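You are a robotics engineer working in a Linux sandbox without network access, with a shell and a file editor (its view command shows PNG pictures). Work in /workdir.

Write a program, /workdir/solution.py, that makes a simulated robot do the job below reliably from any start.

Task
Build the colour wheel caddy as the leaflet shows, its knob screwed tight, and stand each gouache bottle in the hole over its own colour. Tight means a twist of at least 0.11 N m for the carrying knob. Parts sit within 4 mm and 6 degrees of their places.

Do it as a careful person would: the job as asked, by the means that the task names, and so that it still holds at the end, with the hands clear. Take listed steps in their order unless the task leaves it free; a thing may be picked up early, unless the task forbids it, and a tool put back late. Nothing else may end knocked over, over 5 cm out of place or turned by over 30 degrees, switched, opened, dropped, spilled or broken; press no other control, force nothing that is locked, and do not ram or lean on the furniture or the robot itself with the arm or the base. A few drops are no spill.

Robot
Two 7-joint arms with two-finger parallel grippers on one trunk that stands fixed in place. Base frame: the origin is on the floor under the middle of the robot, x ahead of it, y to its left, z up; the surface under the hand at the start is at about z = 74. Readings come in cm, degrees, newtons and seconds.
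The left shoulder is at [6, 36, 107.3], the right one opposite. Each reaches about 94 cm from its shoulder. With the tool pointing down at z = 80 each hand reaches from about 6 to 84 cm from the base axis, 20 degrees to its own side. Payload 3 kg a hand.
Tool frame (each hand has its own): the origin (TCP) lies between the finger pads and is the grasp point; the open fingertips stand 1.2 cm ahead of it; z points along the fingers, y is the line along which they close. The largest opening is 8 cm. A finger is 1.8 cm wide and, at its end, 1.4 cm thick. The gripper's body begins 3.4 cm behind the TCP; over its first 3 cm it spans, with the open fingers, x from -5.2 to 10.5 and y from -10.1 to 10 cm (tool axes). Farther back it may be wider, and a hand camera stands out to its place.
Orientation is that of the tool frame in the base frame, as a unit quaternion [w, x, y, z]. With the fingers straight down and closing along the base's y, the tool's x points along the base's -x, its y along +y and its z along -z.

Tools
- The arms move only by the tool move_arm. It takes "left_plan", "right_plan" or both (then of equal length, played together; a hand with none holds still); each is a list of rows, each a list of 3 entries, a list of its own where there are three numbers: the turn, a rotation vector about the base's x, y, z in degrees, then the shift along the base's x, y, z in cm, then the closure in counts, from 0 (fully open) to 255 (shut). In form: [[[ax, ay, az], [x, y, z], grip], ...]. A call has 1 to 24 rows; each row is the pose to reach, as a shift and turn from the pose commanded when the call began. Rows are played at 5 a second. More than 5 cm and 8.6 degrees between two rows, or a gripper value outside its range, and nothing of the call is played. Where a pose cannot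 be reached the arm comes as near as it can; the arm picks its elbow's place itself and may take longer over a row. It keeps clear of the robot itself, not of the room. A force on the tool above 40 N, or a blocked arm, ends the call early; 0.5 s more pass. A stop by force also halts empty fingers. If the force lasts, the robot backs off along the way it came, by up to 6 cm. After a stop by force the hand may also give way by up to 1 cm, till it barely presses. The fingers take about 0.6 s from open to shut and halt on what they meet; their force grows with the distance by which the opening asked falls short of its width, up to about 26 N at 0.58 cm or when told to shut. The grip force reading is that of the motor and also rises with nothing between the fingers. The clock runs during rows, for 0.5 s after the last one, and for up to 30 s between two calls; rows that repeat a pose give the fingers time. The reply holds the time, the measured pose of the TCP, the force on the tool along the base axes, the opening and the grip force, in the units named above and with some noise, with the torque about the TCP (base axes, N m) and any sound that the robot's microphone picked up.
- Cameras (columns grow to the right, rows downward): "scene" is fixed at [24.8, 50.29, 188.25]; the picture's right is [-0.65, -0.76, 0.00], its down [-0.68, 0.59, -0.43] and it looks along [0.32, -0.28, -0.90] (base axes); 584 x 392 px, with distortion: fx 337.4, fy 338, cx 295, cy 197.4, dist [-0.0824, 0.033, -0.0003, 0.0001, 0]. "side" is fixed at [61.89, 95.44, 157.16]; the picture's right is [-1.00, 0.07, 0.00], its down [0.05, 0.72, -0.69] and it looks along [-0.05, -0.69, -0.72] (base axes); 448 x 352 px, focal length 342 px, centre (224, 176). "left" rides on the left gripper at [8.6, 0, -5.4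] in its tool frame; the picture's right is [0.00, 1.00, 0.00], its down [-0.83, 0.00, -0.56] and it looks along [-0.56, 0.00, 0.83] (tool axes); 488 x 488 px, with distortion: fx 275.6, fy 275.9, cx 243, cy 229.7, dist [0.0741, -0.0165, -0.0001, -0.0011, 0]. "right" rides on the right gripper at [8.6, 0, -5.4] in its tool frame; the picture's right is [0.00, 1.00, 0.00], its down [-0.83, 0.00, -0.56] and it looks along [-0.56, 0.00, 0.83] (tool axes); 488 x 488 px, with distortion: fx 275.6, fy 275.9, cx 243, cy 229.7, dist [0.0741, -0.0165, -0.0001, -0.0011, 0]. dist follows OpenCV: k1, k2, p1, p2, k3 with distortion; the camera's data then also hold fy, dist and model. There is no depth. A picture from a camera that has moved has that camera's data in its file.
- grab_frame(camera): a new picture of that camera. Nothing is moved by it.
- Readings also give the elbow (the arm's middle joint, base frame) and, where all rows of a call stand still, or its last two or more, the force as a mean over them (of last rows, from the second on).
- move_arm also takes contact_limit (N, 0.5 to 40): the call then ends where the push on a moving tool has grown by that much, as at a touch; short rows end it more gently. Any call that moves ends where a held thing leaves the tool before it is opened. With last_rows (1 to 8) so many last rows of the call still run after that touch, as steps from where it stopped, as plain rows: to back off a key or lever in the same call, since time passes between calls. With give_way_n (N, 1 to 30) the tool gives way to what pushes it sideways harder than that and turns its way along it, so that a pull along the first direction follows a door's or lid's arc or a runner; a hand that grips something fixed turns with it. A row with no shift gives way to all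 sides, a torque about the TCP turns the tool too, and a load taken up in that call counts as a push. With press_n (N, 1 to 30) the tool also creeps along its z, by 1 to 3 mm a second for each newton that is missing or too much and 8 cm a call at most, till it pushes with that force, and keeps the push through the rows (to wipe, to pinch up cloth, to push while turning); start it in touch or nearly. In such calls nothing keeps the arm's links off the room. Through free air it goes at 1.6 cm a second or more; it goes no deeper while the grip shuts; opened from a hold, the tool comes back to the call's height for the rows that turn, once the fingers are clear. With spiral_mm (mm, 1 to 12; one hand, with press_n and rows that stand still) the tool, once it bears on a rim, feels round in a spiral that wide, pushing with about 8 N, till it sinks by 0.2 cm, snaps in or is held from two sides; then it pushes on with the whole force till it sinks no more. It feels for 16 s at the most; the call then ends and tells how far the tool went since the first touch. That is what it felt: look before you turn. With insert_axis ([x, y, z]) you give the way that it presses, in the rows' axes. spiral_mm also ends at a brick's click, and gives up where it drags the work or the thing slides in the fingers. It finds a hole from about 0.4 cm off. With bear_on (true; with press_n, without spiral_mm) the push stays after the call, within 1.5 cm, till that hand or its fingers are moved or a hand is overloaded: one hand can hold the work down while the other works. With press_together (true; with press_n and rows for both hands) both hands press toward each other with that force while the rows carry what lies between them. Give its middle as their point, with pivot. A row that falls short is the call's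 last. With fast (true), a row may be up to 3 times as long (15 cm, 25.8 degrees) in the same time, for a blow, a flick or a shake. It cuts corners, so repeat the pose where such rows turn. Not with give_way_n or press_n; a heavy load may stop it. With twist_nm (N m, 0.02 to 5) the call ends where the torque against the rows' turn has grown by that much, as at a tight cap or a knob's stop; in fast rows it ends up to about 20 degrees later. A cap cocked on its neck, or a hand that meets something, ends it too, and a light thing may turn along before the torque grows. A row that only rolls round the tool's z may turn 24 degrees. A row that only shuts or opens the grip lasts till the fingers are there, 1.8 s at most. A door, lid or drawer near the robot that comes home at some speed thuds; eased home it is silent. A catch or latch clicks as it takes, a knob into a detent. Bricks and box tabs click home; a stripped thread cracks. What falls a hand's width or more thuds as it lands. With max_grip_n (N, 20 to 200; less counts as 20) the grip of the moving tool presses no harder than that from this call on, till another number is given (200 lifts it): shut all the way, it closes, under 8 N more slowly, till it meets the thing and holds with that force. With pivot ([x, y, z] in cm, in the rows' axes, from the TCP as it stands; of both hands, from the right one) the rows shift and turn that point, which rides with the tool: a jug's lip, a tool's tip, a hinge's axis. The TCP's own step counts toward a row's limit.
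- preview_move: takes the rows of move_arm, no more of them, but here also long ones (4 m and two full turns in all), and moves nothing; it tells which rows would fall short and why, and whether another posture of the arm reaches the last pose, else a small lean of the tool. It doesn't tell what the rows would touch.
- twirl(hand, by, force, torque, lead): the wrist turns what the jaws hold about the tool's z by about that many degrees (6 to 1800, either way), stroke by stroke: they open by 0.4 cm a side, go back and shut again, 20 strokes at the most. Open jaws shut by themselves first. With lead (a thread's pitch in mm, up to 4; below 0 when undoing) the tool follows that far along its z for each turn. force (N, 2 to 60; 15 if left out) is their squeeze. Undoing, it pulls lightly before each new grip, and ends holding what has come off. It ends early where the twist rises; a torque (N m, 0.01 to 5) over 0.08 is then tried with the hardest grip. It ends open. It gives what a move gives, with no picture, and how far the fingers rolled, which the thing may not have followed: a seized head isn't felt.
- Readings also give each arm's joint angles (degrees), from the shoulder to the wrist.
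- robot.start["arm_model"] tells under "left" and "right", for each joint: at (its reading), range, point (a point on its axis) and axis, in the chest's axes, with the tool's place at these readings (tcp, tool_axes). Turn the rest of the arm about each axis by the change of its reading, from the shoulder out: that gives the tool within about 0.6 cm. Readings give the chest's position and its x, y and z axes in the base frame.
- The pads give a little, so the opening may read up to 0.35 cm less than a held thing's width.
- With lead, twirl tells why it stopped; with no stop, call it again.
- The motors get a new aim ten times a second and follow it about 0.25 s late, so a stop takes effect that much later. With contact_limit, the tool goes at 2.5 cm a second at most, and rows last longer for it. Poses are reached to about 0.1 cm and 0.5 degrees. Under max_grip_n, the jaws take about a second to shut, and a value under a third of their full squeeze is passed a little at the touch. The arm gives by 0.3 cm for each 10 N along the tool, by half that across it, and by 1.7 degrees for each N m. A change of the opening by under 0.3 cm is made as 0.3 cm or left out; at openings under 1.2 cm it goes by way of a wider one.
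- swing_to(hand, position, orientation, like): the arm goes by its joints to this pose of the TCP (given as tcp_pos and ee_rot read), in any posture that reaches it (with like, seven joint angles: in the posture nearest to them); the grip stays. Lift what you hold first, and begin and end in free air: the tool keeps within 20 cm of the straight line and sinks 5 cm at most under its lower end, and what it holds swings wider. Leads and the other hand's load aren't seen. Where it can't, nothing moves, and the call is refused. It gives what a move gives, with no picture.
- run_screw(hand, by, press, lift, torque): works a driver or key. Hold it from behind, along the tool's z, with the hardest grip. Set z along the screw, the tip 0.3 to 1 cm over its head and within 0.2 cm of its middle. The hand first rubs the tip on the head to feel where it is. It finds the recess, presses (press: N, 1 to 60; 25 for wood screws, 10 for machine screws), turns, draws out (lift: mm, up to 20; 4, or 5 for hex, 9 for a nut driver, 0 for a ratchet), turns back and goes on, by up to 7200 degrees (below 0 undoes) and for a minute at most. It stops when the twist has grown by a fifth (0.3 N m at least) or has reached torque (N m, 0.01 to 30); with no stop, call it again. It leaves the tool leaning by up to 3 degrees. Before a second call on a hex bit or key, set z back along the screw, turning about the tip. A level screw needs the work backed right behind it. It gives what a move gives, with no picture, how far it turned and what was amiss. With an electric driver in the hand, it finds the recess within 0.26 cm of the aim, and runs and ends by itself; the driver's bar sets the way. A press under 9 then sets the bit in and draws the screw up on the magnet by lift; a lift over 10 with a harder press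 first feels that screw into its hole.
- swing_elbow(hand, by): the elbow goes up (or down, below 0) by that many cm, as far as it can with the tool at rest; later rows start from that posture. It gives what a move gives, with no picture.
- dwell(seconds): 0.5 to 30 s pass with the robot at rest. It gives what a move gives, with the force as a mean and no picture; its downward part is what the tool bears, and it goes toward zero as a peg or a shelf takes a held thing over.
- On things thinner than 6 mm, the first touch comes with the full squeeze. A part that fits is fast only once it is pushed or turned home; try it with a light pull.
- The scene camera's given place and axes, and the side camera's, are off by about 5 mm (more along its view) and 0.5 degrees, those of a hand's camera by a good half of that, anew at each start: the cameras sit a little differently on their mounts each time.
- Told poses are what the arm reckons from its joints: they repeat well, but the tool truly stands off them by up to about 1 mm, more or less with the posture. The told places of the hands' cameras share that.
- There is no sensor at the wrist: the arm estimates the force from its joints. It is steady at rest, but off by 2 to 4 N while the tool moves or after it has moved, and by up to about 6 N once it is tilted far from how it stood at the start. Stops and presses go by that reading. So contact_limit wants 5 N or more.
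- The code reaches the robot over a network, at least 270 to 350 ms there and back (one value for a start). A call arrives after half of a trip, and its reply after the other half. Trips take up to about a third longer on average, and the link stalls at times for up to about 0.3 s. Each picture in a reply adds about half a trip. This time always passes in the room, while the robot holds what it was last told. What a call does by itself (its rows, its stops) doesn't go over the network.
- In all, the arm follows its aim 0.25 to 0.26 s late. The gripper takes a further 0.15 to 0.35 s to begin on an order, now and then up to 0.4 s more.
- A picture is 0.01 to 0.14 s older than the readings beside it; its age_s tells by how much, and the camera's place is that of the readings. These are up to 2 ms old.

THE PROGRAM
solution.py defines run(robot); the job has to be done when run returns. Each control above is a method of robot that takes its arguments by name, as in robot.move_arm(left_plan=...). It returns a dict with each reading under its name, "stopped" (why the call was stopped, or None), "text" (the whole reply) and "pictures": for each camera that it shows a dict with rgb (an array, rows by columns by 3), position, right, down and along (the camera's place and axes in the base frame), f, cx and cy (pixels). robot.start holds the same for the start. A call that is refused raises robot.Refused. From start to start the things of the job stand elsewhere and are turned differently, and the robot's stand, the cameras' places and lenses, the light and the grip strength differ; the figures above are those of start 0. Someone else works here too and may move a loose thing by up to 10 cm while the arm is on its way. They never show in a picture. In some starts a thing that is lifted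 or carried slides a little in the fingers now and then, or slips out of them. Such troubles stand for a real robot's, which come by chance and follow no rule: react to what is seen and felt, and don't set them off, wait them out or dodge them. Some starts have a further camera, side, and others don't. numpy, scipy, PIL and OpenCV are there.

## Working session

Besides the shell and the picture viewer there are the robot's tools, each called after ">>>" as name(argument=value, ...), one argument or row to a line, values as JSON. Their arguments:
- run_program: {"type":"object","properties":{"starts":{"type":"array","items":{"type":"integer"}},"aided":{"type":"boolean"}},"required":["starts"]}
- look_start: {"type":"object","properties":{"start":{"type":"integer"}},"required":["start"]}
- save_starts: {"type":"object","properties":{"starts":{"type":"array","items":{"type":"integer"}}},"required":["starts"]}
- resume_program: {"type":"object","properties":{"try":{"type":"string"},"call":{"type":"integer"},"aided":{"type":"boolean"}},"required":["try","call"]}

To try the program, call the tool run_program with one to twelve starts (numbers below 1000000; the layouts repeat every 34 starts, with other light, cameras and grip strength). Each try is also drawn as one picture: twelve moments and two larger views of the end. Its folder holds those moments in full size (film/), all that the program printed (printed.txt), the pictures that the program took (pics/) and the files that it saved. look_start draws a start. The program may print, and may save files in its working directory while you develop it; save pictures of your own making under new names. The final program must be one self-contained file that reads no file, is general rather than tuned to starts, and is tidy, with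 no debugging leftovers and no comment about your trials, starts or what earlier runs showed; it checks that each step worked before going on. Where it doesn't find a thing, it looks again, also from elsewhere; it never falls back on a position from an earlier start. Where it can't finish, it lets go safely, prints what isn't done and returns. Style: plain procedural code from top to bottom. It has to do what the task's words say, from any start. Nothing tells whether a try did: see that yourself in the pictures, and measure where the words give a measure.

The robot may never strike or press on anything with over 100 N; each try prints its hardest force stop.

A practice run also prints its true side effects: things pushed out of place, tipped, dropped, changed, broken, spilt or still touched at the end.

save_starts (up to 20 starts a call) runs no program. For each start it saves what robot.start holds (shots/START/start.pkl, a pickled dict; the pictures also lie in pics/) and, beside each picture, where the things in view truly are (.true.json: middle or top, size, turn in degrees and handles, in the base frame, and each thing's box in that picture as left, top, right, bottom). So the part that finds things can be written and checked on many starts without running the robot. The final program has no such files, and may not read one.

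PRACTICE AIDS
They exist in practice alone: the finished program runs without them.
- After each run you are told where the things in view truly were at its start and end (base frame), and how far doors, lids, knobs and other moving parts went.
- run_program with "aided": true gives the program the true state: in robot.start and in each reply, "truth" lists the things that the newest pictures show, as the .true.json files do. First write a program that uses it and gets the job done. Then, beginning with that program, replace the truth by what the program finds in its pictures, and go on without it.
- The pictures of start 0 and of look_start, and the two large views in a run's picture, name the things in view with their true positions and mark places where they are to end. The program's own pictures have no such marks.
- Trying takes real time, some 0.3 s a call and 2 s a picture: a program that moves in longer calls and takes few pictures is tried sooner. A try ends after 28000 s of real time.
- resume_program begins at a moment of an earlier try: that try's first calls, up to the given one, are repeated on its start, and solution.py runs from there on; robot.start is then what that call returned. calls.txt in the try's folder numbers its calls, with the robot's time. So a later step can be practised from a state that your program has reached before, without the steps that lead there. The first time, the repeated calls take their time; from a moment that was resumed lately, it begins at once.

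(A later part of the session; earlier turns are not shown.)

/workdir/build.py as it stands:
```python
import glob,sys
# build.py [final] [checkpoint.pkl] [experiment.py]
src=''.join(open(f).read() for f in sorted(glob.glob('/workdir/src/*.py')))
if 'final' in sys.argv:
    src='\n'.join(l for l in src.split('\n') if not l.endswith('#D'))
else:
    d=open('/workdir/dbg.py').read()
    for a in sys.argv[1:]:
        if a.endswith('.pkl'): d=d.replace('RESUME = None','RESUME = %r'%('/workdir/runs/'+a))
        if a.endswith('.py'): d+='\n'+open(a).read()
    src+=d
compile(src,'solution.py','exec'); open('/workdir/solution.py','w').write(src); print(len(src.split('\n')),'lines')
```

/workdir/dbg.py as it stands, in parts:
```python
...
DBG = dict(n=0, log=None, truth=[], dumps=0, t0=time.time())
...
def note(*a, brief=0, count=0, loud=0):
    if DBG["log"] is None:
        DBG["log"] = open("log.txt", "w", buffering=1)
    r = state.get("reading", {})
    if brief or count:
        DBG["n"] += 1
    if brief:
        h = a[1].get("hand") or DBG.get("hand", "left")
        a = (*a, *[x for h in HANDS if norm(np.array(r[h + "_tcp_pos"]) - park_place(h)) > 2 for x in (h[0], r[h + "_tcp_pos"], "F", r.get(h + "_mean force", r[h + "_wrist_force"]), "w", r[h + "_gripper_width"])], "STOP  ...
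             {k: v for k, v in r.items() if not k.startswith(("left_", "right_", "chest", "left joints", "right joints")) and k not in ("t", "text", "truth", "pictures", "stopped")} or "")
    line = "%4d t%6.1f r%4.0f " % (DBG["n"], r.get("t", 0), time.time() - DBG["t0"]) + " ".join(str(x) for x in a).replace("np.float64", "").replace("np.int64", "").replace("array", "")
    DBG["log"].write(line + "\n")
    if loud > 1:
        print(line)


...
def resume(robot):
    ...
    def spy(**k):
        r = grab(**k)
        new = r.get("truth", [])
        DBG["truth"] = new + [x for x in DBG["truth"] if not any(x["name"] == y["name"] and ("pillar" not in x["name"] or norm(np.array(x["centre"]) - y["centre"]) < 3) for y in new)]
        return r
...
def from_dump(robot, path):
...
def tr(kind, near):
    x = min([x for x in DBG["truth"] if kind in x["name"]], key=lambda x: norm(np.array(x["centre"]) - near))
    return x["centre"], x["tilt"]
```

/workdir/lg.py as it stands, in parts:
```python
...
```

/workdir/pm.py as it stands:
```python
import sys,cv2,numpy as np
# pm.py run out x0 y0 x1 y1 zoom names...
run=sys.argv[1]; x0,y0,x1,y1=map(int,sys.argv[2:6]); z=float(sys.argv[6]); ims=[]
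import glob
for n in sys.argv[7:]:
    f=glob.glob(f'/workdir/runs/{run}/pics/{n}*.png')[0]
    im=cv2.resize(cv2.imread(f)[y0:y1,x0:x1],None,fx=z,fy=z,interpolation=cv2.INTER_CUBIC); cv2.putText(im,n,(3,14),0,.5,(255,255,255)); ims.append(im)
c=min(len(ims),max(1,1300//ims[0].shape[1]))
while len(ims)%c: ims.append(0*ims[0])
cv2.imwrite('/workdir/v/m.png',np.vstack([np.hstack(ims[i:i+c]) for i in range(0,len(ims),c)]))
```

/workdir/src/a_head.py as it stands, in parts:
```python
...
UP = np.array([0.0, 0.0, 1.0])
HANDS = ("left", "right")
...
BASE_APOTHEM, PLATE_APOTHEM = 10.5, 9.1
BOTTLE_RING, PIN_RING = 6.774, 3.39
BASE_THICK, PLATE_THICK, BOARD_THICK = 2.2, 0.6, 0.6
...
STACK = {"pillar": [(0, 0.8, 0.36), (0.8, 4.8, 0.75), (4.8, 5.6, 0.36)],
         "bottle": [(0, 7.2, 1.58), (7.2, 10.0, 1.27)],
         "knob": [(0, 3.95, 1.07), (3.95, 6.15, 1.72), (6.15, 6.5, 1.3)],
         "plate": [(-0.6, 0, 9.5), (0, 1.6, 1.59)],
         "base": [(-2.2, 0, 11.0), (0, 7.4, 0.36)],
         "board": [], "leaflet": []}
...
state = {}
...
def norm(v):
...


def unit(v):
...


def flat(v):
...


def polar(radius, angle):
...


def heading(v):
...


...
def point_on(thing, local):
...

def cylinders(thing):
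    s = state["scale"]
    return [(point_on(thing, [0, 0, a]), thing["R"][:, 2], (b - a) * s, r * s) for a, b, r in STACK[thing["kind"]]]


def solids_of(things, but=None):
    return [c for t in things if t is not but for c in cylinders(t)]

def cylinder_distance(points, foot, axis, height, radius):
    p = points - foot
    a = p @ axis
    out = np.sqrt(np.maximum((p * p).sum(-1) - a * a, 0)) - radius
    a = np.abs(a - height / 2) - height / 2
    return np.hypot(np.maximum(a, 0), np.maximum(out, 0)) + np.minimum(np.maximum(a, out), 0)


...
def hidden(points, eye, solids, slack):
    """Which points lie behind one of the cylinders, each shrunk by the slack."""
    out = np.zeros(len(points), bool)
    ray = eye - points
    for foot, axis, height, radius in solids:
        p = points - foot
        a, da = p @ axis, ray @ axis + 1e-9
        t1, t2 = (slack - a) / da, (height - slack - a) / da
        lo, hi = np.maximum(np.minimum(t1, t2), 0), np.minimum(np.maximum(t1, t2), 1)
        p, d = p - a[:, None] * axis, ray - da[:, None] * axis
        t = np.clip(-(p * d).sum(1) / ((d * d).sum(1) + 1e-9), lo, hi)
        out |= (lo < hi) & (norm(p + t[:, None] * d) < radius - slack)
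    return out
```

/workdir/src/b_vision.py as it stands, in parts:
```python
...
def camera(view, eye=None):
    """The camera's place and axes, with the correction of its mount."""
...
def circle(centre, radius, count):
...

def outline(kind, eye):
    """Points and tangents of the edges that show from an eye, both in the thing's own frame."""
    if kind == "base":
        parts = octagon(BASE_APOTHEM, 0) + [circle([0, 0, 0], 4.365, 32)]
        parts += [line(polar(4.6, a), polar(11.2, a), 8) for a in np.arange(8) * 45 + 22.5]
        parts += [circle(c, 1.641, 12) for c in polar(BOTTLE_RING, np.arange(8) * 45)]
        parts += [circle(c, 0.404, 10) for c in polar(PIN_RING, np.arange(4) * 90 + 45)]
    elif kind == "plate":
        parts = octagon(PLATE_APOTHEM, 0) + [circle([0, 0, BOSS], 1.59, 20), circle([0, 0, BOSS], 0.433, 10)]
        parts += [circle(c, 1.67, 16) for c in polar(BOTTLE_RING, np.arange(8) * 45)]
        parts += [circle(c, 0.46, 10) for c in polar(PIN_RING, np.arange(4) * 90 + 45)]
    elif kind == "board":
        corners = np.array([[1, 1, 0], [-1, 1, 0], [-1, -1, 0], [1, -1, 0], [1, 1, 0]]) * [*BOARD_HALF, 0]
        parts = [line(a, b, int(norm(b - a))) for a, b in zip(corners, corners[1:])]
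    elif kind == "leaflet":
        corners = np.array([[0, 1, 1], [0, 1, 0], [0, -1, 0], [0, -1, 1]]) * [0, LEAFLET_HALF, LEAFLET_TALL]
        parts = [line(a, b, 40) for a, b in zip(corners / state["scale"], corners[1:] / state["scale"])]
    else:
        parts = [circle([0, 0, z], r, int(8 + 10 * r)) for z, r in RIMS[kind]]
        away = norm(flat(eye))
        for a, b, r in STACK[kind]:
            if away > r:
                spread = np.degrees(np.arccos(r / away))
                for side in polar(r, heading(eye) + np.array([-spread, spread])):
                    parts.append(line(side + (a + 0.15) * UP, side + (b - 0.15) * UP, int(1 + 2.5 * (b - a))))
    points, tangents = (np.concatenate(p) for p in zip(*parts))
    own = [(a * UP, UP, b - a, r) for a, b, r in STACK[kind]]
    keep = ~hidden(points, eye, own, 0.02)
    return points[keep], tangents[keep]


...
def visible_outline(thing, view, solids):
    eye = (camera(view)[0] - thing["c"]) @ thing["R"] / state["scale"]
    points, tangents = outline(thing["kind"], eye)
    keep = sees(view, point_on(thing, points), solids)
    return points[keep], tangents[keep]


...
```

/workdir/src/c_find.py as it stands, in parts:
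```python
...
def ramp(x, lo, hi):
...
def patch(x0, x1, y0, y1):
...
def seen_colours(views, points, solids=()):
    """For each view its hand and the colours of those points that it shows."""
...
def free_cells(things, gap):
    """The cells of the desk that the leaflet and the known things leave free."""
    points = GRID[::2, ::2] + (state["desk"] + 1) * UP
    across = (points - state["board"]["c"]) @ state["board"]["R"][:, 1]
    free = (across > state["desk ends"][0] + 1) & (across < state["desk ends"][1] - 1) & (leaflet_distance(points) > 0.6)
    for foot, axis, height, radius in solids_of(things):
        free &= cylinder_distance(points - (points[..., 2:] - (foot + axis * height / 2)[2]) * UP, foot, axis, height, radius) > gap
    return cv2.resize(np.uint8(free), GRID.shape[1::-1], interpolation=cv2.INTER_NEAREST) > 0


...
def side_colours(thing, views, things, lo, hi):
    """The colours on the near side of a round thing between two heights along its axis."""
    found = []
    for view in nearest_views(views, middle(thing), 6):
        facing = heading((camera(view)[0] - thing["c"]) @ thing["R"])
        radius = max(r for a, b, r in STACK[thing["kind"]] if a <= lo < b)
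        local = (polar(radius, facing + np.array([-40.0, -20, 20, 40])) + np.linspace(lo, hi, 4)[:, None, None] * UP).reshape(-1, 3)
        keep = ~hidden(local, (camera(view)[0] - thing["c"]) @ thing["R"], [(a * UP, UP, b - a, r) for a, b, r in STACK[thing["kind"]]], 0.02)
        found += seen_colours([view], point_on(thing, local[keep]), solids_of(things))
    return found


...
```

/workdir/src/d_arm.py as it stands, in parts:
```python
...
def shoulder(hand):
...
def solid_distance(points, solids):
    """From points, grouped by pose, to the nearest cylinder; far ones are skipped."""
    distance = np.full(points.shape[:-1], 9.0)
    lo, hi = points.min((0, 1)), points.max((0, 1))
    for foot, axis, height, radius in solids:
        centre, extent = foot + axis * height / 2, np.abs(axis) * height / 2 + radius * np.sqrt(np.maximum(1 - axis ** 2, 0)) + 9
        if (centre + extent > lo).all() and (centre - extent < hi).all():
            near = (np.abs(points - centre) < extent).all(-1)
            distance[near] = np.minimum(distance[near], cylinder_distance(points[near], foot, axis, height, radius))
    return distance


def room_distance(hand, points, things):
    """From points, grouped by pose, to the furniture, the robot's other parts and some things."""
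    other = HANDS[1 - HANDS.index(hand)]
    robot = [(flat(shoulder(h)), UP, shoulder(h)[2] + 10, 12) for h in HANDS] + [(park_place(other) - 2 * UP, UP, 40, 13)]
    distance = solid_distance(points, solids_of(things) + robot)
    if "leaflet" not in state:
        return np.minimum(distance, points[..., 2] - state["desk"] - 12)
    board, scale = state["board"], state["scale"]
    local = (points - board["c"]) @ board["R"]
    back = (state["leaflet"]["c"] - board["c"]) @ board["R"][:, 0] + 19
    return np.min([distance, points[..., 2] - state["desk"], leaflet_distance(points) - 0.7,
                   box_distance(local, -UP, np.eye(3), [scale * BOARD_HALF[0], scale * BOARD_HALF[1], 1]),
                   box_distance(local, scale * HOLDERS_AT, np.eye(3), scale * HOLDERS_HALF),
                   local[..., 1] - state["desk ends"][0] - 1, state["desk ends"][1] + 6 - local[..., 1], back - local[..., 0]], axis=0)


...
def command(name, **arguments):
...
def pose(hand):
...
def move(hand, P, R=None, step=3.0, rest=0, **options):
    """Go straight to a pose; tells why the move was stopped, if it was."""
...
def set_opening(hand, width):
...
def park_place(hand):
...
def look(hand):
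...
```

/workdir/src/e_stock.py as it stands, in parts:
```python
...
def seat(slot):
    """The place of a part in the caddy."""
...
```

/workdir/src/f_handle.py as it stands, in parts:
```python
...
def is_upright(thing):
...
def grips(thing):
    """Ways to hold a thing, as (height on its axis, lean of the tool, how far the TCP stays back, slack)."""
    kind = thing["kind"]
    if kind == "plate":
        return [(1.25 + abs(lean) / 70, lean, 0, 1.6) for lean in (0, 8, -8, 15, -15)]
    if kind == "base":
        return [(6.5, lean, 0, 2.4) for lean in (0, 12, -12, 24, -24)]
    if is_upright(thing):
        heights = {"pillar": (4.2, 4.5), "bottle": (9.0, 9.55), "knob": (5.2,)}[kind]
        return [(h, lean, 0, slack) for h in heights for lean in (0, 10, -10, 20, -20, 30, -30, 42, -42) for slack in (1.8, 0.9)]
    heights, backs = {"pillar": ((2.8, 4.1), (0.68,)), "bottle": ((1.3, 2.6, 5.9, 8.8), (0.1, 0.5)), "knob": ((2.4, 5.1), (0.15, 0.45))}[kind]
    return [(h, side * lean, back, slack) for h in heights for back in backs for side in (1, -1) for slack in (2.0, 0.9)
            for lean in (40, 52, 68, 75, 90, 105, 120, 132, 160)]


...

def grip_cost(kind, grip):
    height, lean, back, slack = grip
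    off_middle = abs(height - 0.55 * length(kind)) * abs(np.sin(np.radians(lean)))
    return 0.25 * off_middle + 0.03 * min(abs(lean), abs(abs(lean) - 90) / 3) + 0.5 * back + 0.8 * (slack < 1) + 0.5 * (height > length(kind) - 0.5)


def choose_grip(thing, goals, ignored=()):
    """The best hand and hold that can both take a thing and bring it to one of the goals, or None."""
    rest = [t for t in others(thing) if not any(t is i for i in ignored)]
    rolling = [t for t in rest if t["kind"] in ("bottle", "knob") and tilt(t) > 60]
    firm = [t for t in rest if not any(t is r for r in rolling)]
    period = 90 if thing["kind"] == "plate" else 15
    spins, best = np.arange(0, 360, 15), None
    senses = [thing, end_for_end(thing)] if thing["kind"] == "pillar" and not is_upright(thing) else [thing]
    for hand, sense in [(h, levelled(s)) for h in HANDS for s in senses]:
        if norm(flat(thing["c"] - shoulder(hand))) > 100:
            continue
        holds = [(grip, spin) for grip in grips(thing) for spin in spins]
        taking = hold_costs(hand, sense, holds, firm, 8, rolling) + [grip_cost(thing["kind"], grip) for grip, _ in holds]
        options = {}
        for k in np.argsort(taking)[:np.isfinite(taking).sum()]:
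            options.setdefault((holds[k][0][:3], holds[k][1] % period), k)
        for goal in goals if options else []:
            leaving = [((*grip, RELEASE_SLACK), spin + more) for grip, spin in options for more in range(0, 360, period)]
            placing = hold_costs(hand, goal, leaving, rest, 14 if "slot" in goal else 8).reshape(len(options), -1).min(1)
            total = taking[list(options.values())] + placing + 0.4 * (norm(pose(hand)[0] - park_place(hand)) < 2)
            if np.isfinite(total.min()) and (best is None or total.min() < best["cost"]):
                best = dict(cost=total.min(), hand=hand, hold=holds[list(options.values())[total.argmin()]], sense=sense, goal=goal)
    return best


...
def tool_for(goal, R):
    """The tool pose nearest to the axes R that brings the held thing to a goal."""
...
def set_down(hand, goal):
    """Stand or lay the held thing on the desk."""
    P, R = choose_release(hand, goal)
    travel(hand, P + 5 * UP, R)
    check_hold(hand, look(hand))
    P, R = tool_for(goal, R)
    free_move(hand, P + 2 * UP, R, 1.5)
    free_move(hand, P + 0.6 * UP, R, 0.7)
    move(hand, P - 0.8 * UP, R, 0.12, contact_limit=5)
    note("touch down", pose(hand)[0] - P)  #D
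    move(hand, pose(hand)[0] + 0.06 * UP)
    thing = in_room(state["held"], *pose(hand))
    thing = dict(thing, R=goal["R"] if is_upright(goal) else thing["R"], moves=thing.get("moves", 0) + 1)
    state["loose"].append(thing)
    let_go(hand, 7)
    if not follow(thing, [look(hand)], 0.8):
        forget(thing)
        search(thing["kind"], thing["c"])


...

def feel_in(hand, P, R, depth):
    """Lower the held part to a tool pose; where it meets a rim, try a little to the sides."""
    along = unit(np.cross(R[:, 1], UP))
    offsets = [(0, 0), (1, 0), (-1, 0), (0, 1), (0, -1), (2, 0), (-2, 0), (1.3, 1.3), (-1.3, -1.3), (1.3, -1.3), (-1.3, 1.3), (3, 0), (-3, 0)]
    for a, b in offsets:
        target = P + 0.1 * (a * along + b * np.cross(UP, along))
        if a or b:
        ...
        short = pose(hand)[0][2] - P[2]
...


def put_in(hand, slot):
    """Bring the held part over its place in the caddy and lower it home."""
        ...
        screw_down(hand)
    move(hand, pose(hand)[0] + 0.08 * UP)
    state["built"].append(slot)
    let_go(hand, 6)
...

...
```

>>> resume_program(
  try="010_start7",
  call=107,
  aided=true,
)

```text
start 7: the program ran to its end; ended at 214 s after 30 calls; force stops 0; side effects: none; picture: runs/011_start7/film.png
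truly, at the start (base frame, cm): colour wheel base middle [64.3, 10.0, 79.2], turned -85.0 degrees; spacer pillar middle [40.2, 43.8, 76.7], turned -158.0 degrees; spacer pillar middle [58.9, 23.0, 77.3], turned -179.0 degrees; spacer pillar middle [57.3, 46.9, 77.3], turned -55.0 degrees; spacer pillar middle [42.4, 16.0, 76.7], turned 7.0 degrees; guide plate middle [66.7, 36.3, 75.6], turned -85.0 degrees; red gouache bottle middle [66.4, -24.8, 79.4], turned 128.0 degrees; orange gouache bottle middle [81.8, 7.6, 79.4], turned 77.0 degrees; yellow gouache bottle middle [68.8, -17.3, 79.4], turned 72.0 degrees; green gouache bottle middle [93.0, -23.2, 75.5], turned -82.0 degrees; teal gouache bottle middle [63.2, -8.8, 79.4], turned -85.0 degrees; blue gouache bottle middle [80.5, 2.0, 79.4], turned 174.0 degrees; purple gouache bottle middle [75.3, -34.2, 76.9], turned -161.0 degrees; pink gouache bottle middle [74.4, -12.7, 79.4], turned 69.0 degrees; carrying knob middle [51.6, -11.0, 75.9], turned -143.0 degrees; painted t-shirt middle [76.8, -43.1, 76.8], its own corners (two of the hem, then the upper outer ends) [[75.6, -35.1, 74.0], [76.7, -42.6, 74.1], [67.5, -48.8, 74.0], [83.9, -36.7, 74.0]], the middle of its top edge [75.4, -51.5, 74.4], 20% lying open
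truly, at the end (base frame, cm): colour wheel base middle [64.3, 10.0, 79.2], turned -84.0 degrees; spacer pillar middle [40.2, 43.8, 76.7], turned -158.0 degrees; spacer pillar middle [58.9, 23.0, 77.3], turned -179.0 degrees; spacer pillar middle [57.3, 46.9, 77.3], turned -55.0 degrees; spacer pillar middle [71.8, 11.1, 77.2], turned 5.0 degrees; guide plate middle [66.7, 36.3, 75.6], turned -85.0 degrees; red gouache bottle middle [66.4, -24.8, 79.4], turned 128.0 degrees; orange gouache bottle middle [81.8, 7.6, 79.4], turned 77.0 degrees; yellow gouache bottle middle [68.8, -17.3, 79.4], turned 72.0 degrees; green gouache bottle middle [93.0, -23.2, 75.5], turned -82.0 degrees; teal gouache bottle middle [63.2, -8.8, 79.4], turned -85.0 degrees; blue gouache bottle middle [80.5, 2.0, 79.4], turned 174.0 degrees; purple gouache bottle middle [75.3, -34.2, 76.9], turned -161.0 degrees; pink gouache bottle middle [74.4, -12.7, 79.4], turned 69.0 degrees; carrying knob middle [51.8, -11.2, 75.9], turned -118.0 degrees; caddy project board middle [66.3, 10.2, 74.8], turned -85.0 degrees
1.0 [ 0.06 -0.01  1.04] F [1.69, -0.62, -1.2] [-0.12, 0.33, 0.25] inhand [ 0.01 -0.01 -0.03] [ 0.06 -0.3   0.05] base [0.03 0.01 0.02] [66.5, 12.6, 79.8] 1
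0.9 [-0.03 -0.04  0.88] F [1.7, -0.11, -0.46] [-0.13, 0.32, 0.28] inhand [ 0.01 -0.01 -0.03] [ 0.05 -0.31  0.05] base [-0.01  0.    0.03] [66.4, 12.5, 79.6] 1
0.8 [0.02 0.05 0.77] F [1.71, -0.42, 0.04] [-0.15, 0.26, 0.2] inhand [ 0.02 -0.01 -0.03] [ 0.05 -0.35  0.05] base [-0.01  0.01  0.02] [66.5, 12.6, 79.6] 1
0.7 [-0.04 -0.04  0.66] F [1.73, -0.81, -0.09] [-0.08, 0.3, 0.19] inhand [ 0.02 -0.01 -0.03] [ 0.06 -0.39  0.05] base [-0.01  0.    0.03] [66.5, 12.5, 79.4] 1
0.6 [0.01 0.05 0.67] F [2.45, -1.46, -0.34] [-0.03, 0.37, 0.1] inhand [ 0.02 -0.01 -0.04] [ 0.07 -0.43  0.07] base [ 0.01 -0.    0.01] [66.5, 12.6, 79.4] 1
0.5 [ 0.   -0.04  0.59] F [0.84, 0.07, 2.7] [-0.11, 0.46, 0.05] inhand [ 0.02 -0.   -0.04] [ 0.04 -0.44  0.04] base [-0.    0.    0.01] [66.5, 12.5, 79.4] 1
0.4 [ 0.   -0.06  0.58] F [-1.43, -0.92, 6.69] [-0.15, 0.54, 0.07] inhand [ 0.02 -0.   -0.03] [ 0.02 -0.38  0.02] base [-0.01  0.02  0.01] [66.5, 12.5, 79.3] 1
0.3 [ 0.01 -0.04  0.52] F [-2.56, -0.51, 10.27] [-0.03, 0.36, 0.1] inhand [ 0.03 -0.   -0.03] [ 0.02 -0.21  0.02] base [0.01 0.01 0.04] [66.4, 12.6, 78.8] 1
0.2 [ 0.    0.06 -0.14] F [0.95, -0.61, 3.27] [-0.37, 0.59, 0.23] inhand [ 0.03 -0.   -0.03] [-0.   -0.15 -0.  ] base [0.03 0.04 0.01] [66.5, 12.6, 78.6] 0
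0.1 [-0.01  0.07 -0.01] F [2.31, 0.94, -1.25] [-0.31, 0.52, 0.26] inhand [ 0.03 -0.   -0.02] [ 0.03 -0.12  0.03] base [0.   0.03 0.02] [66.5, 12.6, 78.7] 1
0.0 [ 0.    0.   -0.05] F [3.21, 1.94, -1.18] [-0.23, 0.61, 0.28] inhand [ 0.03 -0.   -0.03] [ 0.03 -0.15  0.03] base [-0.    0.03  0.01] [66.4, 12.5, 78.7] 0
-0.1 [-0.03  0.   -0.16] F [3.15, 2.29, -1.46] [-0.19, 0.54, 0.26] inhand [ 0.03 -0.01 -0.03] [ 0.07 -0.21  0.07] base [0.01 0.03 0.02] [66.4, 12.5, 78.7] 1
-0.2 [-0.03  0.   -0.16] F [3.06, 2.28, -1.09] [-0.2, 0.52, 0.27] inhand [ 0.03 -0.   -0.02] [ 0.04 -0.2   0.04] base [0.01 0.03 0.02] [66.4, 12.5, 78.7] 1
up [ 0.04 -0.02  0.04] F [2.01, 1.64, -0.81] [-0.08, 0.5, 0.09] inhand [ 0.04 -0.   -0.03] [ 0.04 -0.24  0.03] base [0.05 0.04 0.03] [66.5, 12.5, 78.8] 0
open [ 0.04 -0.03  0.05] F [2.52, 1.03, -0.72] [-0.1, 0.46, 0.1] inhand [-0.09 -0.04 -0.14] [ 0.05 -0.26  0.04] base [-0.03  0.01  0.03] [66.5, 12.5, 78.8] 0
None
```

```bash
cd /workdir && cat > exp/e1.py <<'E'
def run(robot):
    from_dump(robot, "010_start7/d_hold_0105.pkl"); hand="left"
    P,R=tool_for(seat("pillar 1"),pose(hand)[1])
    for dx,dy in [(-0.08,0),(-0.16,0),(-0.08,0.08),(-0.08,-0.08),(0,0),(0.08,0),(0,0.1),(0,-0.1),(-0.24,0)]:
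        T=P+[dx,dy,0]
        move(hand,T+1.2*UP,R,rest=1)
        move(hand,T+0.9*UP,R,rest=2); F0=np.array(state["reading"]["left_mean force"]); e0=pose(hand)[0]-P
        move(hand,T+0.35*UP,R,0.1,rest=2); F=np.array(state["reading"]["left_mean force"])-F0
        print(dx,dy,e0,pose(hand)[0]-P,F)
    move(hand,P+1.2*UP,R,rest=1)
E
python3 build.py exp/e1.py
```

```text
1634 lines
```

>>> resume_program(
  try="010_start7",
  call=107,
)

```text
start 7: the program ran to its end; ended at 232 s after 28 calls; force stops 0; side effects: caddy pillar3 is still touched; picture: runs/012_start7/film.png
truly, at the start (base frame, cm): colour wheel base middle [64.3, 10.0, 79.2], turned -85.0 degrees; spacer pillar middle [40.2, 43.8, 76.7], turned -158.0 degrees; spacer pillar middle [58.9, 23.0, 77.3], turned -179.0 degrees; spacer pillar middle [57.3, 46.9, 77.3], turned -55.0 degrees; spacer pillar middle [42.4, 16.0, 76.7], turned 7.0 degrees; guide plate middle [66.7, 36.3, 75.6], turned -85.0 degrees; red gouache bottle middle [66.4, -24.8, 79.4], turned 128.0 degrees; orange gouache bottle middle [81.8, 7.6, 79.4], turned 77.0 degrees; yellow gouache bottle middle [68.8, -17.3, 79.4], turned 72.0 degrees; green gouache bottle middle [93.0, -23.2, 75.5], turned -82.0 degrees; teal gouache bottle middle [63.2, -8.8, 79.4], turned -85.0 degrees; blue gouache bottle middle [80.5, 2.0, 79.4], turned 174.0 degrees; purple gouache bottle middle [75.3, -34.2, 76.9], turned -161.0 degrees; pink gouache bottle middle [74.4, -12.7, 79.4], turned 69.0 degrees; carrying knob middle [51.6, -11.0, 75.9], turned -143.0 degrees; painted t-shirt middle [76.8, -43.1, 76.8], its own corners (two of the hem, then the upper outer ends) [[75.6, -35.1, 74.0], [76.7, -42.6,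 74.1], [67.5, -48.8, 74.0], [83.9, -36.7, 74.0]], the middle of its top edge [75.4, -51.5, 74.4], 20% lying open
truly, at the end (base frame, cm): colour wheel base middle [64.3, 10.0, 79.2], turned -84.0 degrees; spacer pillar middle [40.2, 43.8, 76.7], turned -158.0 degrees; spacer pillar middle [58.9, 23.0, 77.3], turned -179.0 degrees; spacer pillar middle [57.3, 46.9, 77.3], turned -55.0 degrees; spacer pillar middle [66.4, 12.6, 79.6], turned 58.0 degrees; guide plate middle [66.7, 36.3, 75.6], turned -85.0 degrees; red gouache bottle middle [66.4, -24.8, 79.4], turned 128.0 degrees; orange gouache bottle middle [81.8, 7.6, 79.4], turned 77.0 degrees; yellow gouache bottle middle [68.8, -17.3, 79.4], turned 72.0 degrees; green gouache bottle middle [93.0, -23.2, 75.5], turned -82.0 degrees; teal gouache bottle middle [63.2, -8.8, 79.4], turned -85.0 degrees; blue gouache bottle middle [80.5, 2.0, 79.4], turned 174.0 degrees; purple gouache bottle middle [75.3, -34.2, 76.9], turned -161.0 degrees; pink gouache bottle middle [74.4, -12.7, 79.4], turned 69.0 degrees; carrying knob middle [51.8, -11.2, 75.9], turned -118.0 degrees; caddy project board middle [66.3, 10.2, 74.8], turned -85.0 degrees
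-0.08 0 [-0.11  0.11  0.95] [-0.05 -0.03  0.34] [-0.43 -0.2  -0.5 ]
-0.16 0 [-0.16  0.    0.98] [-0.11  0.01  0.37] [ 2.02 -0.63 -0.22]
-0.08 0.08 [-0.1   0.08  0.92] [-0.03  0.06  0.4 ] [-1.33 -3.06  2.74]
-0.08 -0.08 [-0.15 -0.09  0.93] [-0.02 -0.11  0.64] [-2.24 -0.77  6.93]
0 0 [ 0.03 -0.03  0.94] [-0.02 -0.01  0.57] [-1.73 -0.67  4.23]
0.08 0 [ 0.1  -0.06  0.88] [0.1  0.06 0.66] [-3.25  0.65  5.71]
0 0.1 [-0.04  0.01  0.94] [-0.02  0.1   0.57] [-2.53  0.55  5.6 ]
0 -0.1 [ 0.05 -0.17  0.86] [ 0.02 -0.03  0.59] [-1.75  1.04  5.29]
-0.24 0 [-0.24 -0.03  0.96] [-0.22 -0.04  0.67] [-2.8   0.58  7.51]
```

```bash
cd /workdir && cat > exp/e1.py <<'E'
def run(robot):
    from_dump(robot, "010_start7/d_hold_0105.pkl"); hand="left"
    P,R=tool_for(seat("pillar 1"),pose(hand)[1])
    T=P+[-0.08,0,0]
    move(hand,T+1.2*UP,R,rest=1)
    move(hand,T+0.9*UP,R,rest=2); F0=np.array(state["reading"]["left_mean force"])
    move(hand,T+0.35*UP,R,0.1,rest=2); print("in",pose(hand)[0]-T,np.array(state["reading"]["left_mean force"])-F0)
    for off in [(0,0,-0.1),(0,0,0.15),(0,0.15,-0.1),(0.15,0,-0.1),(0,0,-0.4),(0.15,0,0.15)]:
        move(hand,T+off,R,0.1,rest=2); print(off,"at",pose(hand)[0]-T,np.array(state["reading"]["left_mean force"])-F0)
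        set_opening(hand,2.4); h=state["reading"].get("heard")
        for k in range(3):
            look(hand); print("   ",*tr("pillar",P),h,end="")
        print()
        if tr("pillar",P)[1]>10: break
        move(hand,T-0.1*UP,R,rest=1)
        state["grip"][hand]=255; move(hand,pose(hand)[0],rest=4)
E
python3 build.py exp/e1.py
```

```text
1640 lines
```

>>> resume_program(
  try="010_start7",
  call=107,
  aided=true,
)

```text
start 7: the program ran to its end; ended at 242 s after 45 calls; force stops 0; side effects: none; picture: runs/013_start7/film.png
truly, at the start (base frame, cm): colour wheel base middle [64.3, 10.0, 79.2], turned -85.0 degrees; spacer pillar middle [40.2, 43.8, 76.7], turned -158.0 degrees; spacer pillar middle [58.9, 23.0, 77.3], turned -179.0 degrees; spacer pillar middle [57.3, 46.9, 77.3], turned -55.0 degrees; spacer pillar middle [42.4, 16.0, 76.7], turned 7.0 degrees; guide plate middle [66.7, 36.3, 75.6], turned -85.0 degrees; red gouache bottle middle [66.4, -24.8, 79.4], turned 128.0 degrees; orange gouache bottle middle [81.8, 7.6, 79.4], turned 77.0 degrees; yellow gouache bottle middle [68.8, -17.3, 79.4], turned 72.0 degrees; green gouache bottle middle [93.0, -23.2, 75.5], turned -82.0 degrees; teal gouache bottle middle [63.2, -8.8, 79.4], turned -85.0 degrees; blue gouache bottle middle [80.5, 2.0, 79.4], turned 174.0 degrees; purple gouache bottle middle [75.3, -34.2, 76.9], turned -161.0 degrees; pink gouache bottle middle [74.4, -12.7, 79.4], turned 69.0 degrees; carrying knob middle [51.6, -11.0, 75.9], turned -143.0 degrees; painted t-shirt middle [76.8, -43.1, 76.8], its own corners (two of the hem, then the upper outer ends) [[75.6, -35.1, 74.0], [76.7, -42.6, 74.1], [67.5, -48.8, 74.0], [83.9, -36.7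, 74.0]], the middle of its top edge [75.4, -51.5, 74.4], 20% lying open
truly, at the end (base frame, cm): colour wheel base middle [64.3, 10.0, 79.2], turned -84.0 degrees; spacer pillar middle [40.2, 43.8, 76.7], turned -158.0 degrees; spacer pillar middle [58.9, 23.0, 77.3], turned -179.0 degrees; spacer pillar middle [57.3, 46.9, 77.3], turned -55.0 degrees; spacer pillar middle [61.6, 12.1, 77.4], turned 96.0 degrees; guide plate middle [66.7, 36.3, 75.6], turned -85.0 degrees; red gouache bottle middle [66.4, -24.8, 79.4], turned 128.0 degrees; orange gouache bottle middle [81.8, 7.6, 79.4], turned 77.0 degrees; yellow gouache bottle middle [68.8, -17.3, 79.4], turned 72.0 degrees; green gouache bottle middle [93.0, -23.2, 75.5], turned -82.0 degrees; teal gouache bottle middle [63.2, -8.8, 79.4], turned -85.0 degrees; blue gouache bottle middle [80.5, 2.0, 79.4], turned 174.0 degrees; purple gouache bottle middle [75.3, -34.2, 76.9], turned -161.0 degrees; pink gouache bottle middle [74.4, -12.7, 79.4], turned 69.0 degrees; carrying knob middle [51.8, -11.2, 75.9], turned -118.0 degrees; caddy project board middle [66.3, 10.2, 74.8], turned -85.0 degrees
in [ 0.03 -0.03  0.34] [-0.43 -0.2  -0.5 ]
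(0, 0, -0.1) at [ 0.03 -0.03 -0.12] [-0.65 -1.97 -0.4 ]
    [66.5, 12.5, 78.6] 0 None    [66.5, 12.5, 78.6] 0 None    [66.5, 12.5, 78.6] 0 None
(0, 0, 0.15) at [-0.02 -0.03  0.15] [ 0.05 -0.15 -0.33]
    [66.5, 12.5, 78.6] 0 None    [66.5, 12.5, 78.6] 0 None    [66.5, 12.5, 78.6] 0 None
(0, 0.15, -0.1) at [ 0.06  0.13 -0.09] [ 1.    0.19 -0.43]
    [66.5, 12.5, 78.6] 0 None    [66.5, 12.5, 78.6] 0 None    [66.5, 12.5, 78.6] 0 None
(0.15, 0, -0.1) at [ 0.1  -0.01 -0.12] [ 0.6  -0.14 -0.04]
    [66.5, 12.5, 78.6] 0 None    [66.5, 12.5, 78.6] 0 None    [66.5, 12.5, 78.6] 0 None
(0, 0, -0.4) at [-0.03 -0.03 -0.37] [1.51 0.19 0.74]
    [66.5, 12.5, 78.6] 0 None    [66.5, 12.5, 78.6] 0 None    [66.5, 12.5, 78.6] 0 None
(0.15, 0, 0.15) at [0.15 0.01 0.16] [ 0.21 -0.17  0.31]
    [66.5, 12.5, 78.6] 0 None    [66.5, 12.5, 78.6] 0 None    [66.5, 12.5, 78.6] 0 None
```

```bash
cd /workdir && python3 lg.py 013_start7 0 100 all | grep -v look | cut -c1-150; python3 pm.py 013_start7 120 200 380 420 1.2 $(ls runs/013_start7/pics | grep png | cut -c1-4 | sed -n '1~3p')
```

```text
 1 move_arm {} l [66.45, 12.53, 81.2] F [2.2, 0.0, -1.1] w 1.43
 2 move_arm {} l [66.39, 12.72, 80.98] F [1.89, 1.0, -0.49] w 1.43
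 3 move_arm {} l [66.45, 12.58, 80.37] F [1.46, 0.8, -0.99] w 1.43
 4 move_arm {} l [66.45, 12.58, 79.91] F [1.24, -0.97, -0.89] w 1.43
 5 move_arm {} l [66.45, 12.58, 79.91] F [1.19, -1.1, -0.84] w 2.43
 9 move_arm {} l [66.36, 12.64, 79.97] F [1.3, -0.8, -1.4] w 2.43
 10 move_arm {} l [66.36, 12.64, 79.95] F [1.27, -0.5, -1.35] w 1.46
 11 move_arm {} l [66.4, 12.58, 80.18] F [1.94, 0.85, -0.82] w 1.46
 12 move_arm {} l [66.4, 12.58, 80.18] F [2.03, 0.87, -0.75] w 2.46
 16 move_arm {} l [66.43, 12.6, 79.94] F [3.2, 0.5, -1.2] w 2.46
 17 move_arm {} l [66.43, 12.6, 79.94] F [3.21, 0.52, -1.24] w 0.0
 18 move_arm {} l [66.48, 12.74, 79.94] F [2.89, 1.19, -0.92] w 0.0
 19 move_arm {} l [66.48, 12.74, 79.94] F [2.88, 1.2, -0.9] w 2.4
 23 move_arm {} l [66.4, 12.65, 79.92] F [3.2, 0.9, -0.7] w 2.4
 24 move_arm {} l [66.41, 12.65, 79.92] F [3.19, 0.92, -0.7] w 0.0
 25 move_arm {} l [66.52, 12.6, 79.91] F [2.49, 0.86, -0.53] w 0.0
 26 move_arm {} l [66.52, 12.59, 79.91] F [2.51, 0.8, -0.61] w 2.4
 30 move_arm {} l [66.46, 12.64, 79.94] F [2.1, 0.4, -1.1] w 2.4
 31 move_arm {} l [66.46, 12.64, 79.92] F [2.24, 0.31, -0.41] w 0.0
 32 move_arm {} l [66.39, 12.58, 79.66] F [3.4, 1.19, 0.25] w 0.0
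 33 move_arm {} l [66.39, 12.59, 79.67] F [3.4, 1.19, 0.26] w 2.4
 37 move_arm {} l [66.4, 12.58, 79.88] F [2.4, 0.5, 0.6] w 2.4
 38 move_arm {} l [66.4, 12.58, 79.88] F [2.4, 0.5, 0.65] w 0.0
 39 move_arm {} l [66.57, 12.62, 80.19] F [2.1, 0.83, -0.18] w 0.0
 40 move_arm {} l [66.57, 12.63, 80.19] F [2.06, 0.79, -0.06] w 2.4
 44 move_arm {} l [66.47, 12.64, 79.93] F [3.1, 0.1, 0.3] w 2.4
 45 move_arm {} l [66.47, 12.64, 79.95] F [3.01, 0.1, 0.3] w 0.0
```

View /workdir/v/m.png

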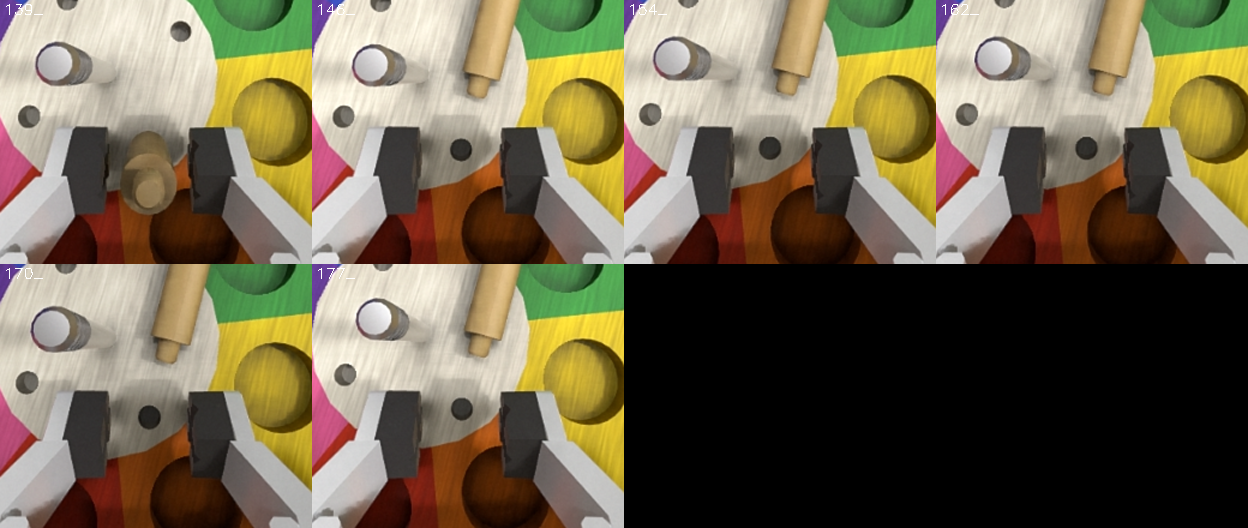

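```bash
cd /workdir && python3 - <<'E'
s=open('dbg.py').read()
s=s.replace('''        new = r.get("truth", [])
''','''        new = DBG["new"] = r.get("truth", [])
''').replace('''x = min([x for x in DBG["truth"] if kind in x["name"]], key''','''x = min([x for x in DBG["new"] if kind in x["name"]] + [dict(centre=[0, 0, 0], tilt=99)], key''')
s=s.replace('''and ("pillar" not in x["name"] or norm(np.array(x["centre"]) - y["centre"]) < 3) for y in new)]''','''and ("pillar" not in x["name"] or norm(np.array(x["centre"]) - y["centre"]) < 6) for y in new)]''')
open('dbg.py','w').write(s)
E
cat > exp/e1.py <<'E'
def run(robot):
    from_dump(robot, "010_start7/d_hold_0105.pkl"); hand="left"
    P,R=tool_for(seat("pillar 1"),pose(hand)[1])
    T=P+[-0.08,0,0]
    move(hand,T+1.2*UP,R,rest=1)
    move(hand,T+0.9*UP,R,rest=2); F0=np.array(state["reading"]["left_mean force"])
    move(hand,T+0.35*UP,R,0.1,rest=2)
    for k,back in enumerate([0]*6+[0.05]*4+[0.1]*4):
        move(hand,T-0.6*UP,R,0.1,contact_limit=5); z=pose(hand)[0]-T
        move(hand,pose(hand)[0]+back*UP,rest=2); F=np.array(state["reading"]["left_mean force"]); z2=pose(hand)[0]-T
        set_opening(hand,2.4); h=state["reading"].get("heard"); F=F-state["reading"]["left_mean force"]
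        command("dwell",seconds=2); look(hand); print(back,z,z2,F,*tr("pillar",P),h,state["reading"].get("heard"))
        if tr("pillar",P)[1]>10: break
        state["grip"][hand]=255; move(hand,pose(hand)[0],rest=4)
        T=T+z2*UP*0; move(hand,T+0.3*UP,R,0.15)
E
python3 build.py exp/e1.py
```

```text
1639 lines
```

>>> resume_program(
  try="010_start7",
  call=107,
  aided=true,
)

```text
start 7: the program ran to its end; ended at 326 s after 78 calls; force stops 0; side effects: none; picture: runs/014_start7/film.png
truly, at the start (base frame, cm): colour wheel base middle [64.3, 10.0, 79.2], turned -85.0 degrees; spacer pillar middle [40.2, 43.8, 76.7], turned -158.0 degrees; spacer pillar middle [58.9, 23.0, 77.3], turned -179.0 degrees; spacer pillar middle [57.3, 46.9, 77.3], turned -55.0 degrees; spacer pillar middle [42.4, 16.0, 76.7], turned 7.0 degrees; guide plate middle [66.7, 36.3, 75.6], turned -85.0 degrees; red gouache bottle middle [66.4, -24.8, 79.4], turned 128.0 degrees; orange gouache bottle middle [81.8, 7.6, 79.4], turned 77.0 degrees; yellow gouache bottle middle [68.8, -17.3, 79.4], turned 72.0 degrees; green gouache bottle middle [93.0, -23.2, 75.5], turned -82.0 degrees; teal gouache bottle middle [63.2, -8.8, 79.4], turned -85.0 degrees; blue gouache bottle middle [80.5, 2.0, 79.4], turned 174.0 degrees; purple gouache bottle middle [75.3, -34.2, 76.9], turned -161.0 degrees; pink gouache bottle middle [74.4, -12.7, 79.4], turned 69.0 degrees; carrying knob middle [51.6, -11.0, 75.9], turned -143.0 degrees; painted t-shirt middle [76.8, -43.1, 76.8], its own corners (two of the hem, then the upper outer ends) [[75.6, -35.1, 74.0], [76.7, -42.6, 74.1], [67.5, -48.8, 74.0], [83.9, -36.7, 74.0]], the middle of its top edge [75.4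, -51.5, 74.4], 20% lying open
truly, at the end (base frame, cm): colour wheel base middle [64.3, 10.0, 79.2], turned -84.0 degrees; spacer pillar middle [40.2, 43.8, 76.7], turned -158.0 degrees; spacer pillar middle [58.9, 23.0, 77.3], turned -179.0 degrees; spacer pillar middle [57.3, 46.9, 77.3], turned -55.0 degrees; spacer pillar middle [70.2, 13.3, 77.4], turned 102.0 degrees; guide plate middle [66.7, 36.3, 75.6], turned -85.0 degrees; red gouache bottle middle [66.4, -24.8, 79.4], turned 128.0 degrees; orange gouache bottle middle [81.8, 7.6, 79.4], turned 77.0 degrees; yellow gouache bottle middle [68.8, -17.3, 79.4], turned 72.0 degrees; green gouache bottle middle [93.0, -23.2, 75.5], turned -82.0 degrees; teal gouache bottle middle [63.2, -8.8, 79.4], turned -85.0 degrees; blue gouache bottle middle [80.5, 2.0, 79.4], turned 174.0 degrees; purple gouache bottle middle [75.3, -34.2, 76.9], turned -161.0 degrees; pink gouache bottle middle [74.4, -12.7, 79.4], turned 69.0 degrees; carrying knob middle [51.8, -11.2, 75.9], turned -118.0 degrees; caddy project board middle [66.3, 10.2, 74.8], turned -85.0 degrees
0 [ 0.02 -0.02 -0.15] [ 0.02 -0.03 -0.15] [-0.02  0.01  0.06] [66.5, 12.5, 78.6] 0 None None
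0 [-0.03  0.01 -0.12] [-0.03  0.   -0.12] [-0.03  0.03  0.08] [66.4, 12.6, 78.6] 0 None None
0 [-0.03  0.03 -0.12] [-0.02  0.02 -0.11] [-0.04  0.06  0.08] [66.4, 12.6, 78.6] 0 None None
0 [ 0.04 -0.01 -0.12] [ 0.04 -0.01 -0.12] [-0.09  0.06  0.09] [66.5, 12.5, 78.6] 0 None None
0 [ 0.   -0.02 -0.11] [ 0.   -0.02 -0.1 ] [0.   0.06 0.06] [66.4, 12.5, 78.6] 0 None None
0 [-0.03 -0.01 -0.11] [-0.03 -0.02 -0.11] [-0.04  0.01  0.06] [66.4, 12.6, 78.6] 0 None None
0.05 [-0.01 -0.02 -0.1 ] [-0.01 -0.02 -0.1 ] [-0.14 -0.32 -0.47] [66.4, 12.6, 78.6] 0 None None
0.05 [ 0.01 -0.01 -0.08] [ 0.01 -0.01 -0.08] [-0.09 -0.13  0.13] [66.5, 12.6, 78.6] 0 None None
0.05 [-0.03  0.03 -0.08] [-0.03  0.03 -0.08] [0.   0.04 0.03] [66.4, 12.6, 78.6] 0 None None
0.05 [ 0.04 -0.05 -0.07] [ 0.04 -0.05 -0.07] [ 0.   -0.01  0.09] [66.4, 12.5, 78.6] 0 None None
0.1 [-0.06  0.01 -0.09] [-0.05  0.    0.04] [0.46 0.07 0.36] [70.2, 13.3, 77.4] 90 None None
```

```bash
cd /workdir && python3 - <<'E'
import re
def sub(f,a,b,n=1):
    s=open(f).read(); assert s.count(a)>=1,(f,a); open(f,'w').write(s.replace(a,b) if n==0 else s.replace(a,b,n))
A,B,C,D,E_,F,G=['src/'+x for x in 'a_head.py b_vision.py c_find.py d_arm.py e_stock.py f_handle.py g_run.py'.split()]
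sub(A,'''def cylinders(thing):
    s = state["scale"]
    return [(point_on(thing, [0, 0, a]), thing["R"][:, 2], (b - a) * s, r * s) for a, b, r in STACK[thing["kind"]]]
''','''def cylinders(thing):
    """A thing as cylinders (foot, axis, height, radius, middles of the holes that one can see through)."""
    s, kind = state["scale"], thing["kind"]
    holes = point_on(thing, polar(BOTTLE_RING, np.arange(8) * 45.0)) if kind == "plate" else ()
    return [(point_on(thing, [0, 0, a]), thing["R"][:, 2], (b - a) * s, r * s, holes if a < 0 else ()) for a, b, r in STACK[kind]]
''')
sub(A,'def cylinder_distance(points, foot, axis, height, radius):','def cylinder_distance(points, foot, axis, height, radius):')
sub(A,'''    for foot, axis, height, radius in solids:
        p = points - foot
        a, da''','''    for foot, axis, height, radius, holes in solids:
        p = points - foot
        a, da''')
sub(A,'''        out |= (lo < hi) & (norm(p + t[:, None] * d) < radius - slack)
''','''        behind = (lo < hi) & (norm(p + t[:, None] * d) < radius - slack)
        for hole in holes:
            gaps = [norm(np.cross(points + t[:, None] * ray - hole, axis)) for t in (lo, hi)]
            behind &= np.maximum(*gaps) > PLATE_HOLE * state["scale"] - 0.1
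        out |= behind
''')
sub(A,'BOTTLE_RING, PIN_RING = 6.774, 3.39','BOTTLE_RING, PIN_RING, PLATE_HOLE = 6.774, 3.39, 1.67')
sub(B,'circle(c, 1.67, 16)','circle(c, PLATE_HOLE, 16)')
sub(B,'''    own = [(a * UP, UP, b - a, r) for a, b, r in STACK[kind]]
    keep = ~hidden(points, eye, own, 0.02)
    return points[keep], tangents[keep]
''','''    keep = faces(kind, points, eye)
    return points[keep], tangents[keep]
''')
sub(B,'''def outline(kind, eye):''','''def faces(kind, points, eye):
    """Which points on a thing it does not hide itself from an eye, all in its own frame."""
    return ~hidden(points, eye, [(a * UP, UP, b - a, r, ()) for a, b, r in STACK[kind]], 0.02)


def outline(kind, eye):''')
sub(C,'''        facing = heading((camera(view)[0] - thing["c"]) @ thing["R"])
''','''        eye = (camera(view)[0] - thing["c"]) @ thing["R"]
''')
sub(C,'''polar(radius, facing + np''','''polar(radius, heading(eye) + np''')
sub(C,'''        keep = ~hidden(local, (camera(view)[0] - thing["c"]) @ thing["R"], [(a * UP, UP, b - a, r) for a, b, r in STACK[thing["kind"]]], 0.02)
        found += seen_colours([view], point_on(thing, local[keep]), solids_of(things))''','''        found += seen_colours([view], point_on(thing, local[faces(thing["kind"], local, eye)]), solids_of(things))''')
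sub(C,'for foot, axis, height, radius in solids_of(things):','for foot, axis, height, radius, _ in solids_of(things):')
sub(D,'for foot, axis, height, radius in solids:','for foot, axis, height, radius, _ in solids:')
sub(D,'''robot = [(flat(shoulder(h)), UP, shoulder(h)[2] + 10, 12) for h in HANDS] + [(park_place(other) - 2 * UP, UP, 40, 13)]''','''robot = [(flat(shoulder(h)), UP, shoulder(h)[2] + 10, 12, ()) for h in HANDS] + [(park_place(other) - 2 * UP, UP, 40, 13, ())]''')
sub(F,'''0.03 * min(abs(lean), abs(abs(lean) - 90) / 3)''','''(0.02 * abs(lean) if upright else 0.01 * abs(abs(lean) - 90))''')
sub(F,'def grip_cost(kind, grip):','def grip_cost(kind, grip, upright):')
sub(F,'grip_cost(thing["kind"], grip)','grip_cost(thing["kind"], grip, is_upright(thing))')
s=open(F).read()
a=s.index('def feel_in'); b=s.index('def put_in')
s=s[:a]+'''def press_down(hand, P, R):
    """Lower the tool toward a pose and a little past it, until what it holds bears on something."""
    for _ in range(4):
        before = pose(hand)[0][2]
        target = flat(P) + max(P[2] - 0.7, before - 2.6) * UP
        if move(hand, target, R, 0.11, contact_limit=6) and before - pose(hand)[0][2] < 0.08:
            break
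    return pose(hand)[0][2] - P[2]


def feel_in(hand, P, R, depth):
    """Lower the held part to a tool pose; where it meets a rim, try the likeliest place that is still untried."""
    places = patch(-0.3 / 0.1, 0.31 / 0.1, -0.3 / 0.1, 0.31 / 0.1) * 0.1
    odds = 1 / (1 + (norm(places) / 0.1) ** 2) ** 2
    target = P
    for _ in range(24):
        short = press_down(hand, target, R)
        note("feel", target - P, "at", pose(hand)[0] - P, "tool", flat(pose(hand)[0] - P) @ unit(np.c_[np.cross(R[:, 1], UP), R[:, 1]].T).T)  #D
        if short < depth:
            return True
        odds *= ramp(norm(places - flat(pose(hand)[0] - P)), 0.02, 0.09) + 0.05
        odds *= 0.4 + 0.6 * ramp(norm(places - flat(target - P)), 0, 0.08)
        target = P + places[odds.argmax()]
        for height in (0.6, 0.3):
            move(hand, target + (short + height) * UP, R, 0.3)
    return False


'''+s[b:]
s=s.replace('''    move(hand, pose(hand)[0] + 0.08 * UP)
''','')
s=s.replace('''    move(hand, P - 0.8 * UP, R, 0.12, contact_limit=5)
    note("touch down", pose(hand)[0] - P)  #D
    move(hand, pose(hand)[0] + 0.06 * UP)
''','''    press_down(hand, P, R)
    note("touch down", pose(hand)[0] - P)  #D
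''')
s=s.replace('''heights = {"pillar": (4.2, 4.5), "bottle": (9.0, 9.55), "knob": (5.2,)}[kind]
''','''heights = {"pillar": (4.2, 4.5), "bottle": (9.0, 9.55), "knob": (5.2,)}[kind]
''')
s=s.replace('''    if is_upright(thing):
        heights''','''    if kind == "knob" and is_upright(thing):
        return [(5.2, 0, 0, slack) for slack in (1.8, 0.9)]
    if is_upright(thing):
        heights''').replace(''', "bottle": (9.0, 9.55), "knob": (5.2,)}''',''', "bottle": (9.0, 9.55)}''')
open(F,'w').write(s)
sub('dbg.py','''if not k.startswith(("left_", "right_", "chest", "left joints", "right joints"))''','''if not k.startswith(("left_", "right_", "chest", "left joints", "right joints", "stopped"))''')
E
python3 build.py 010_start7/c_0086.pkl
```

```text
1643 lines
```

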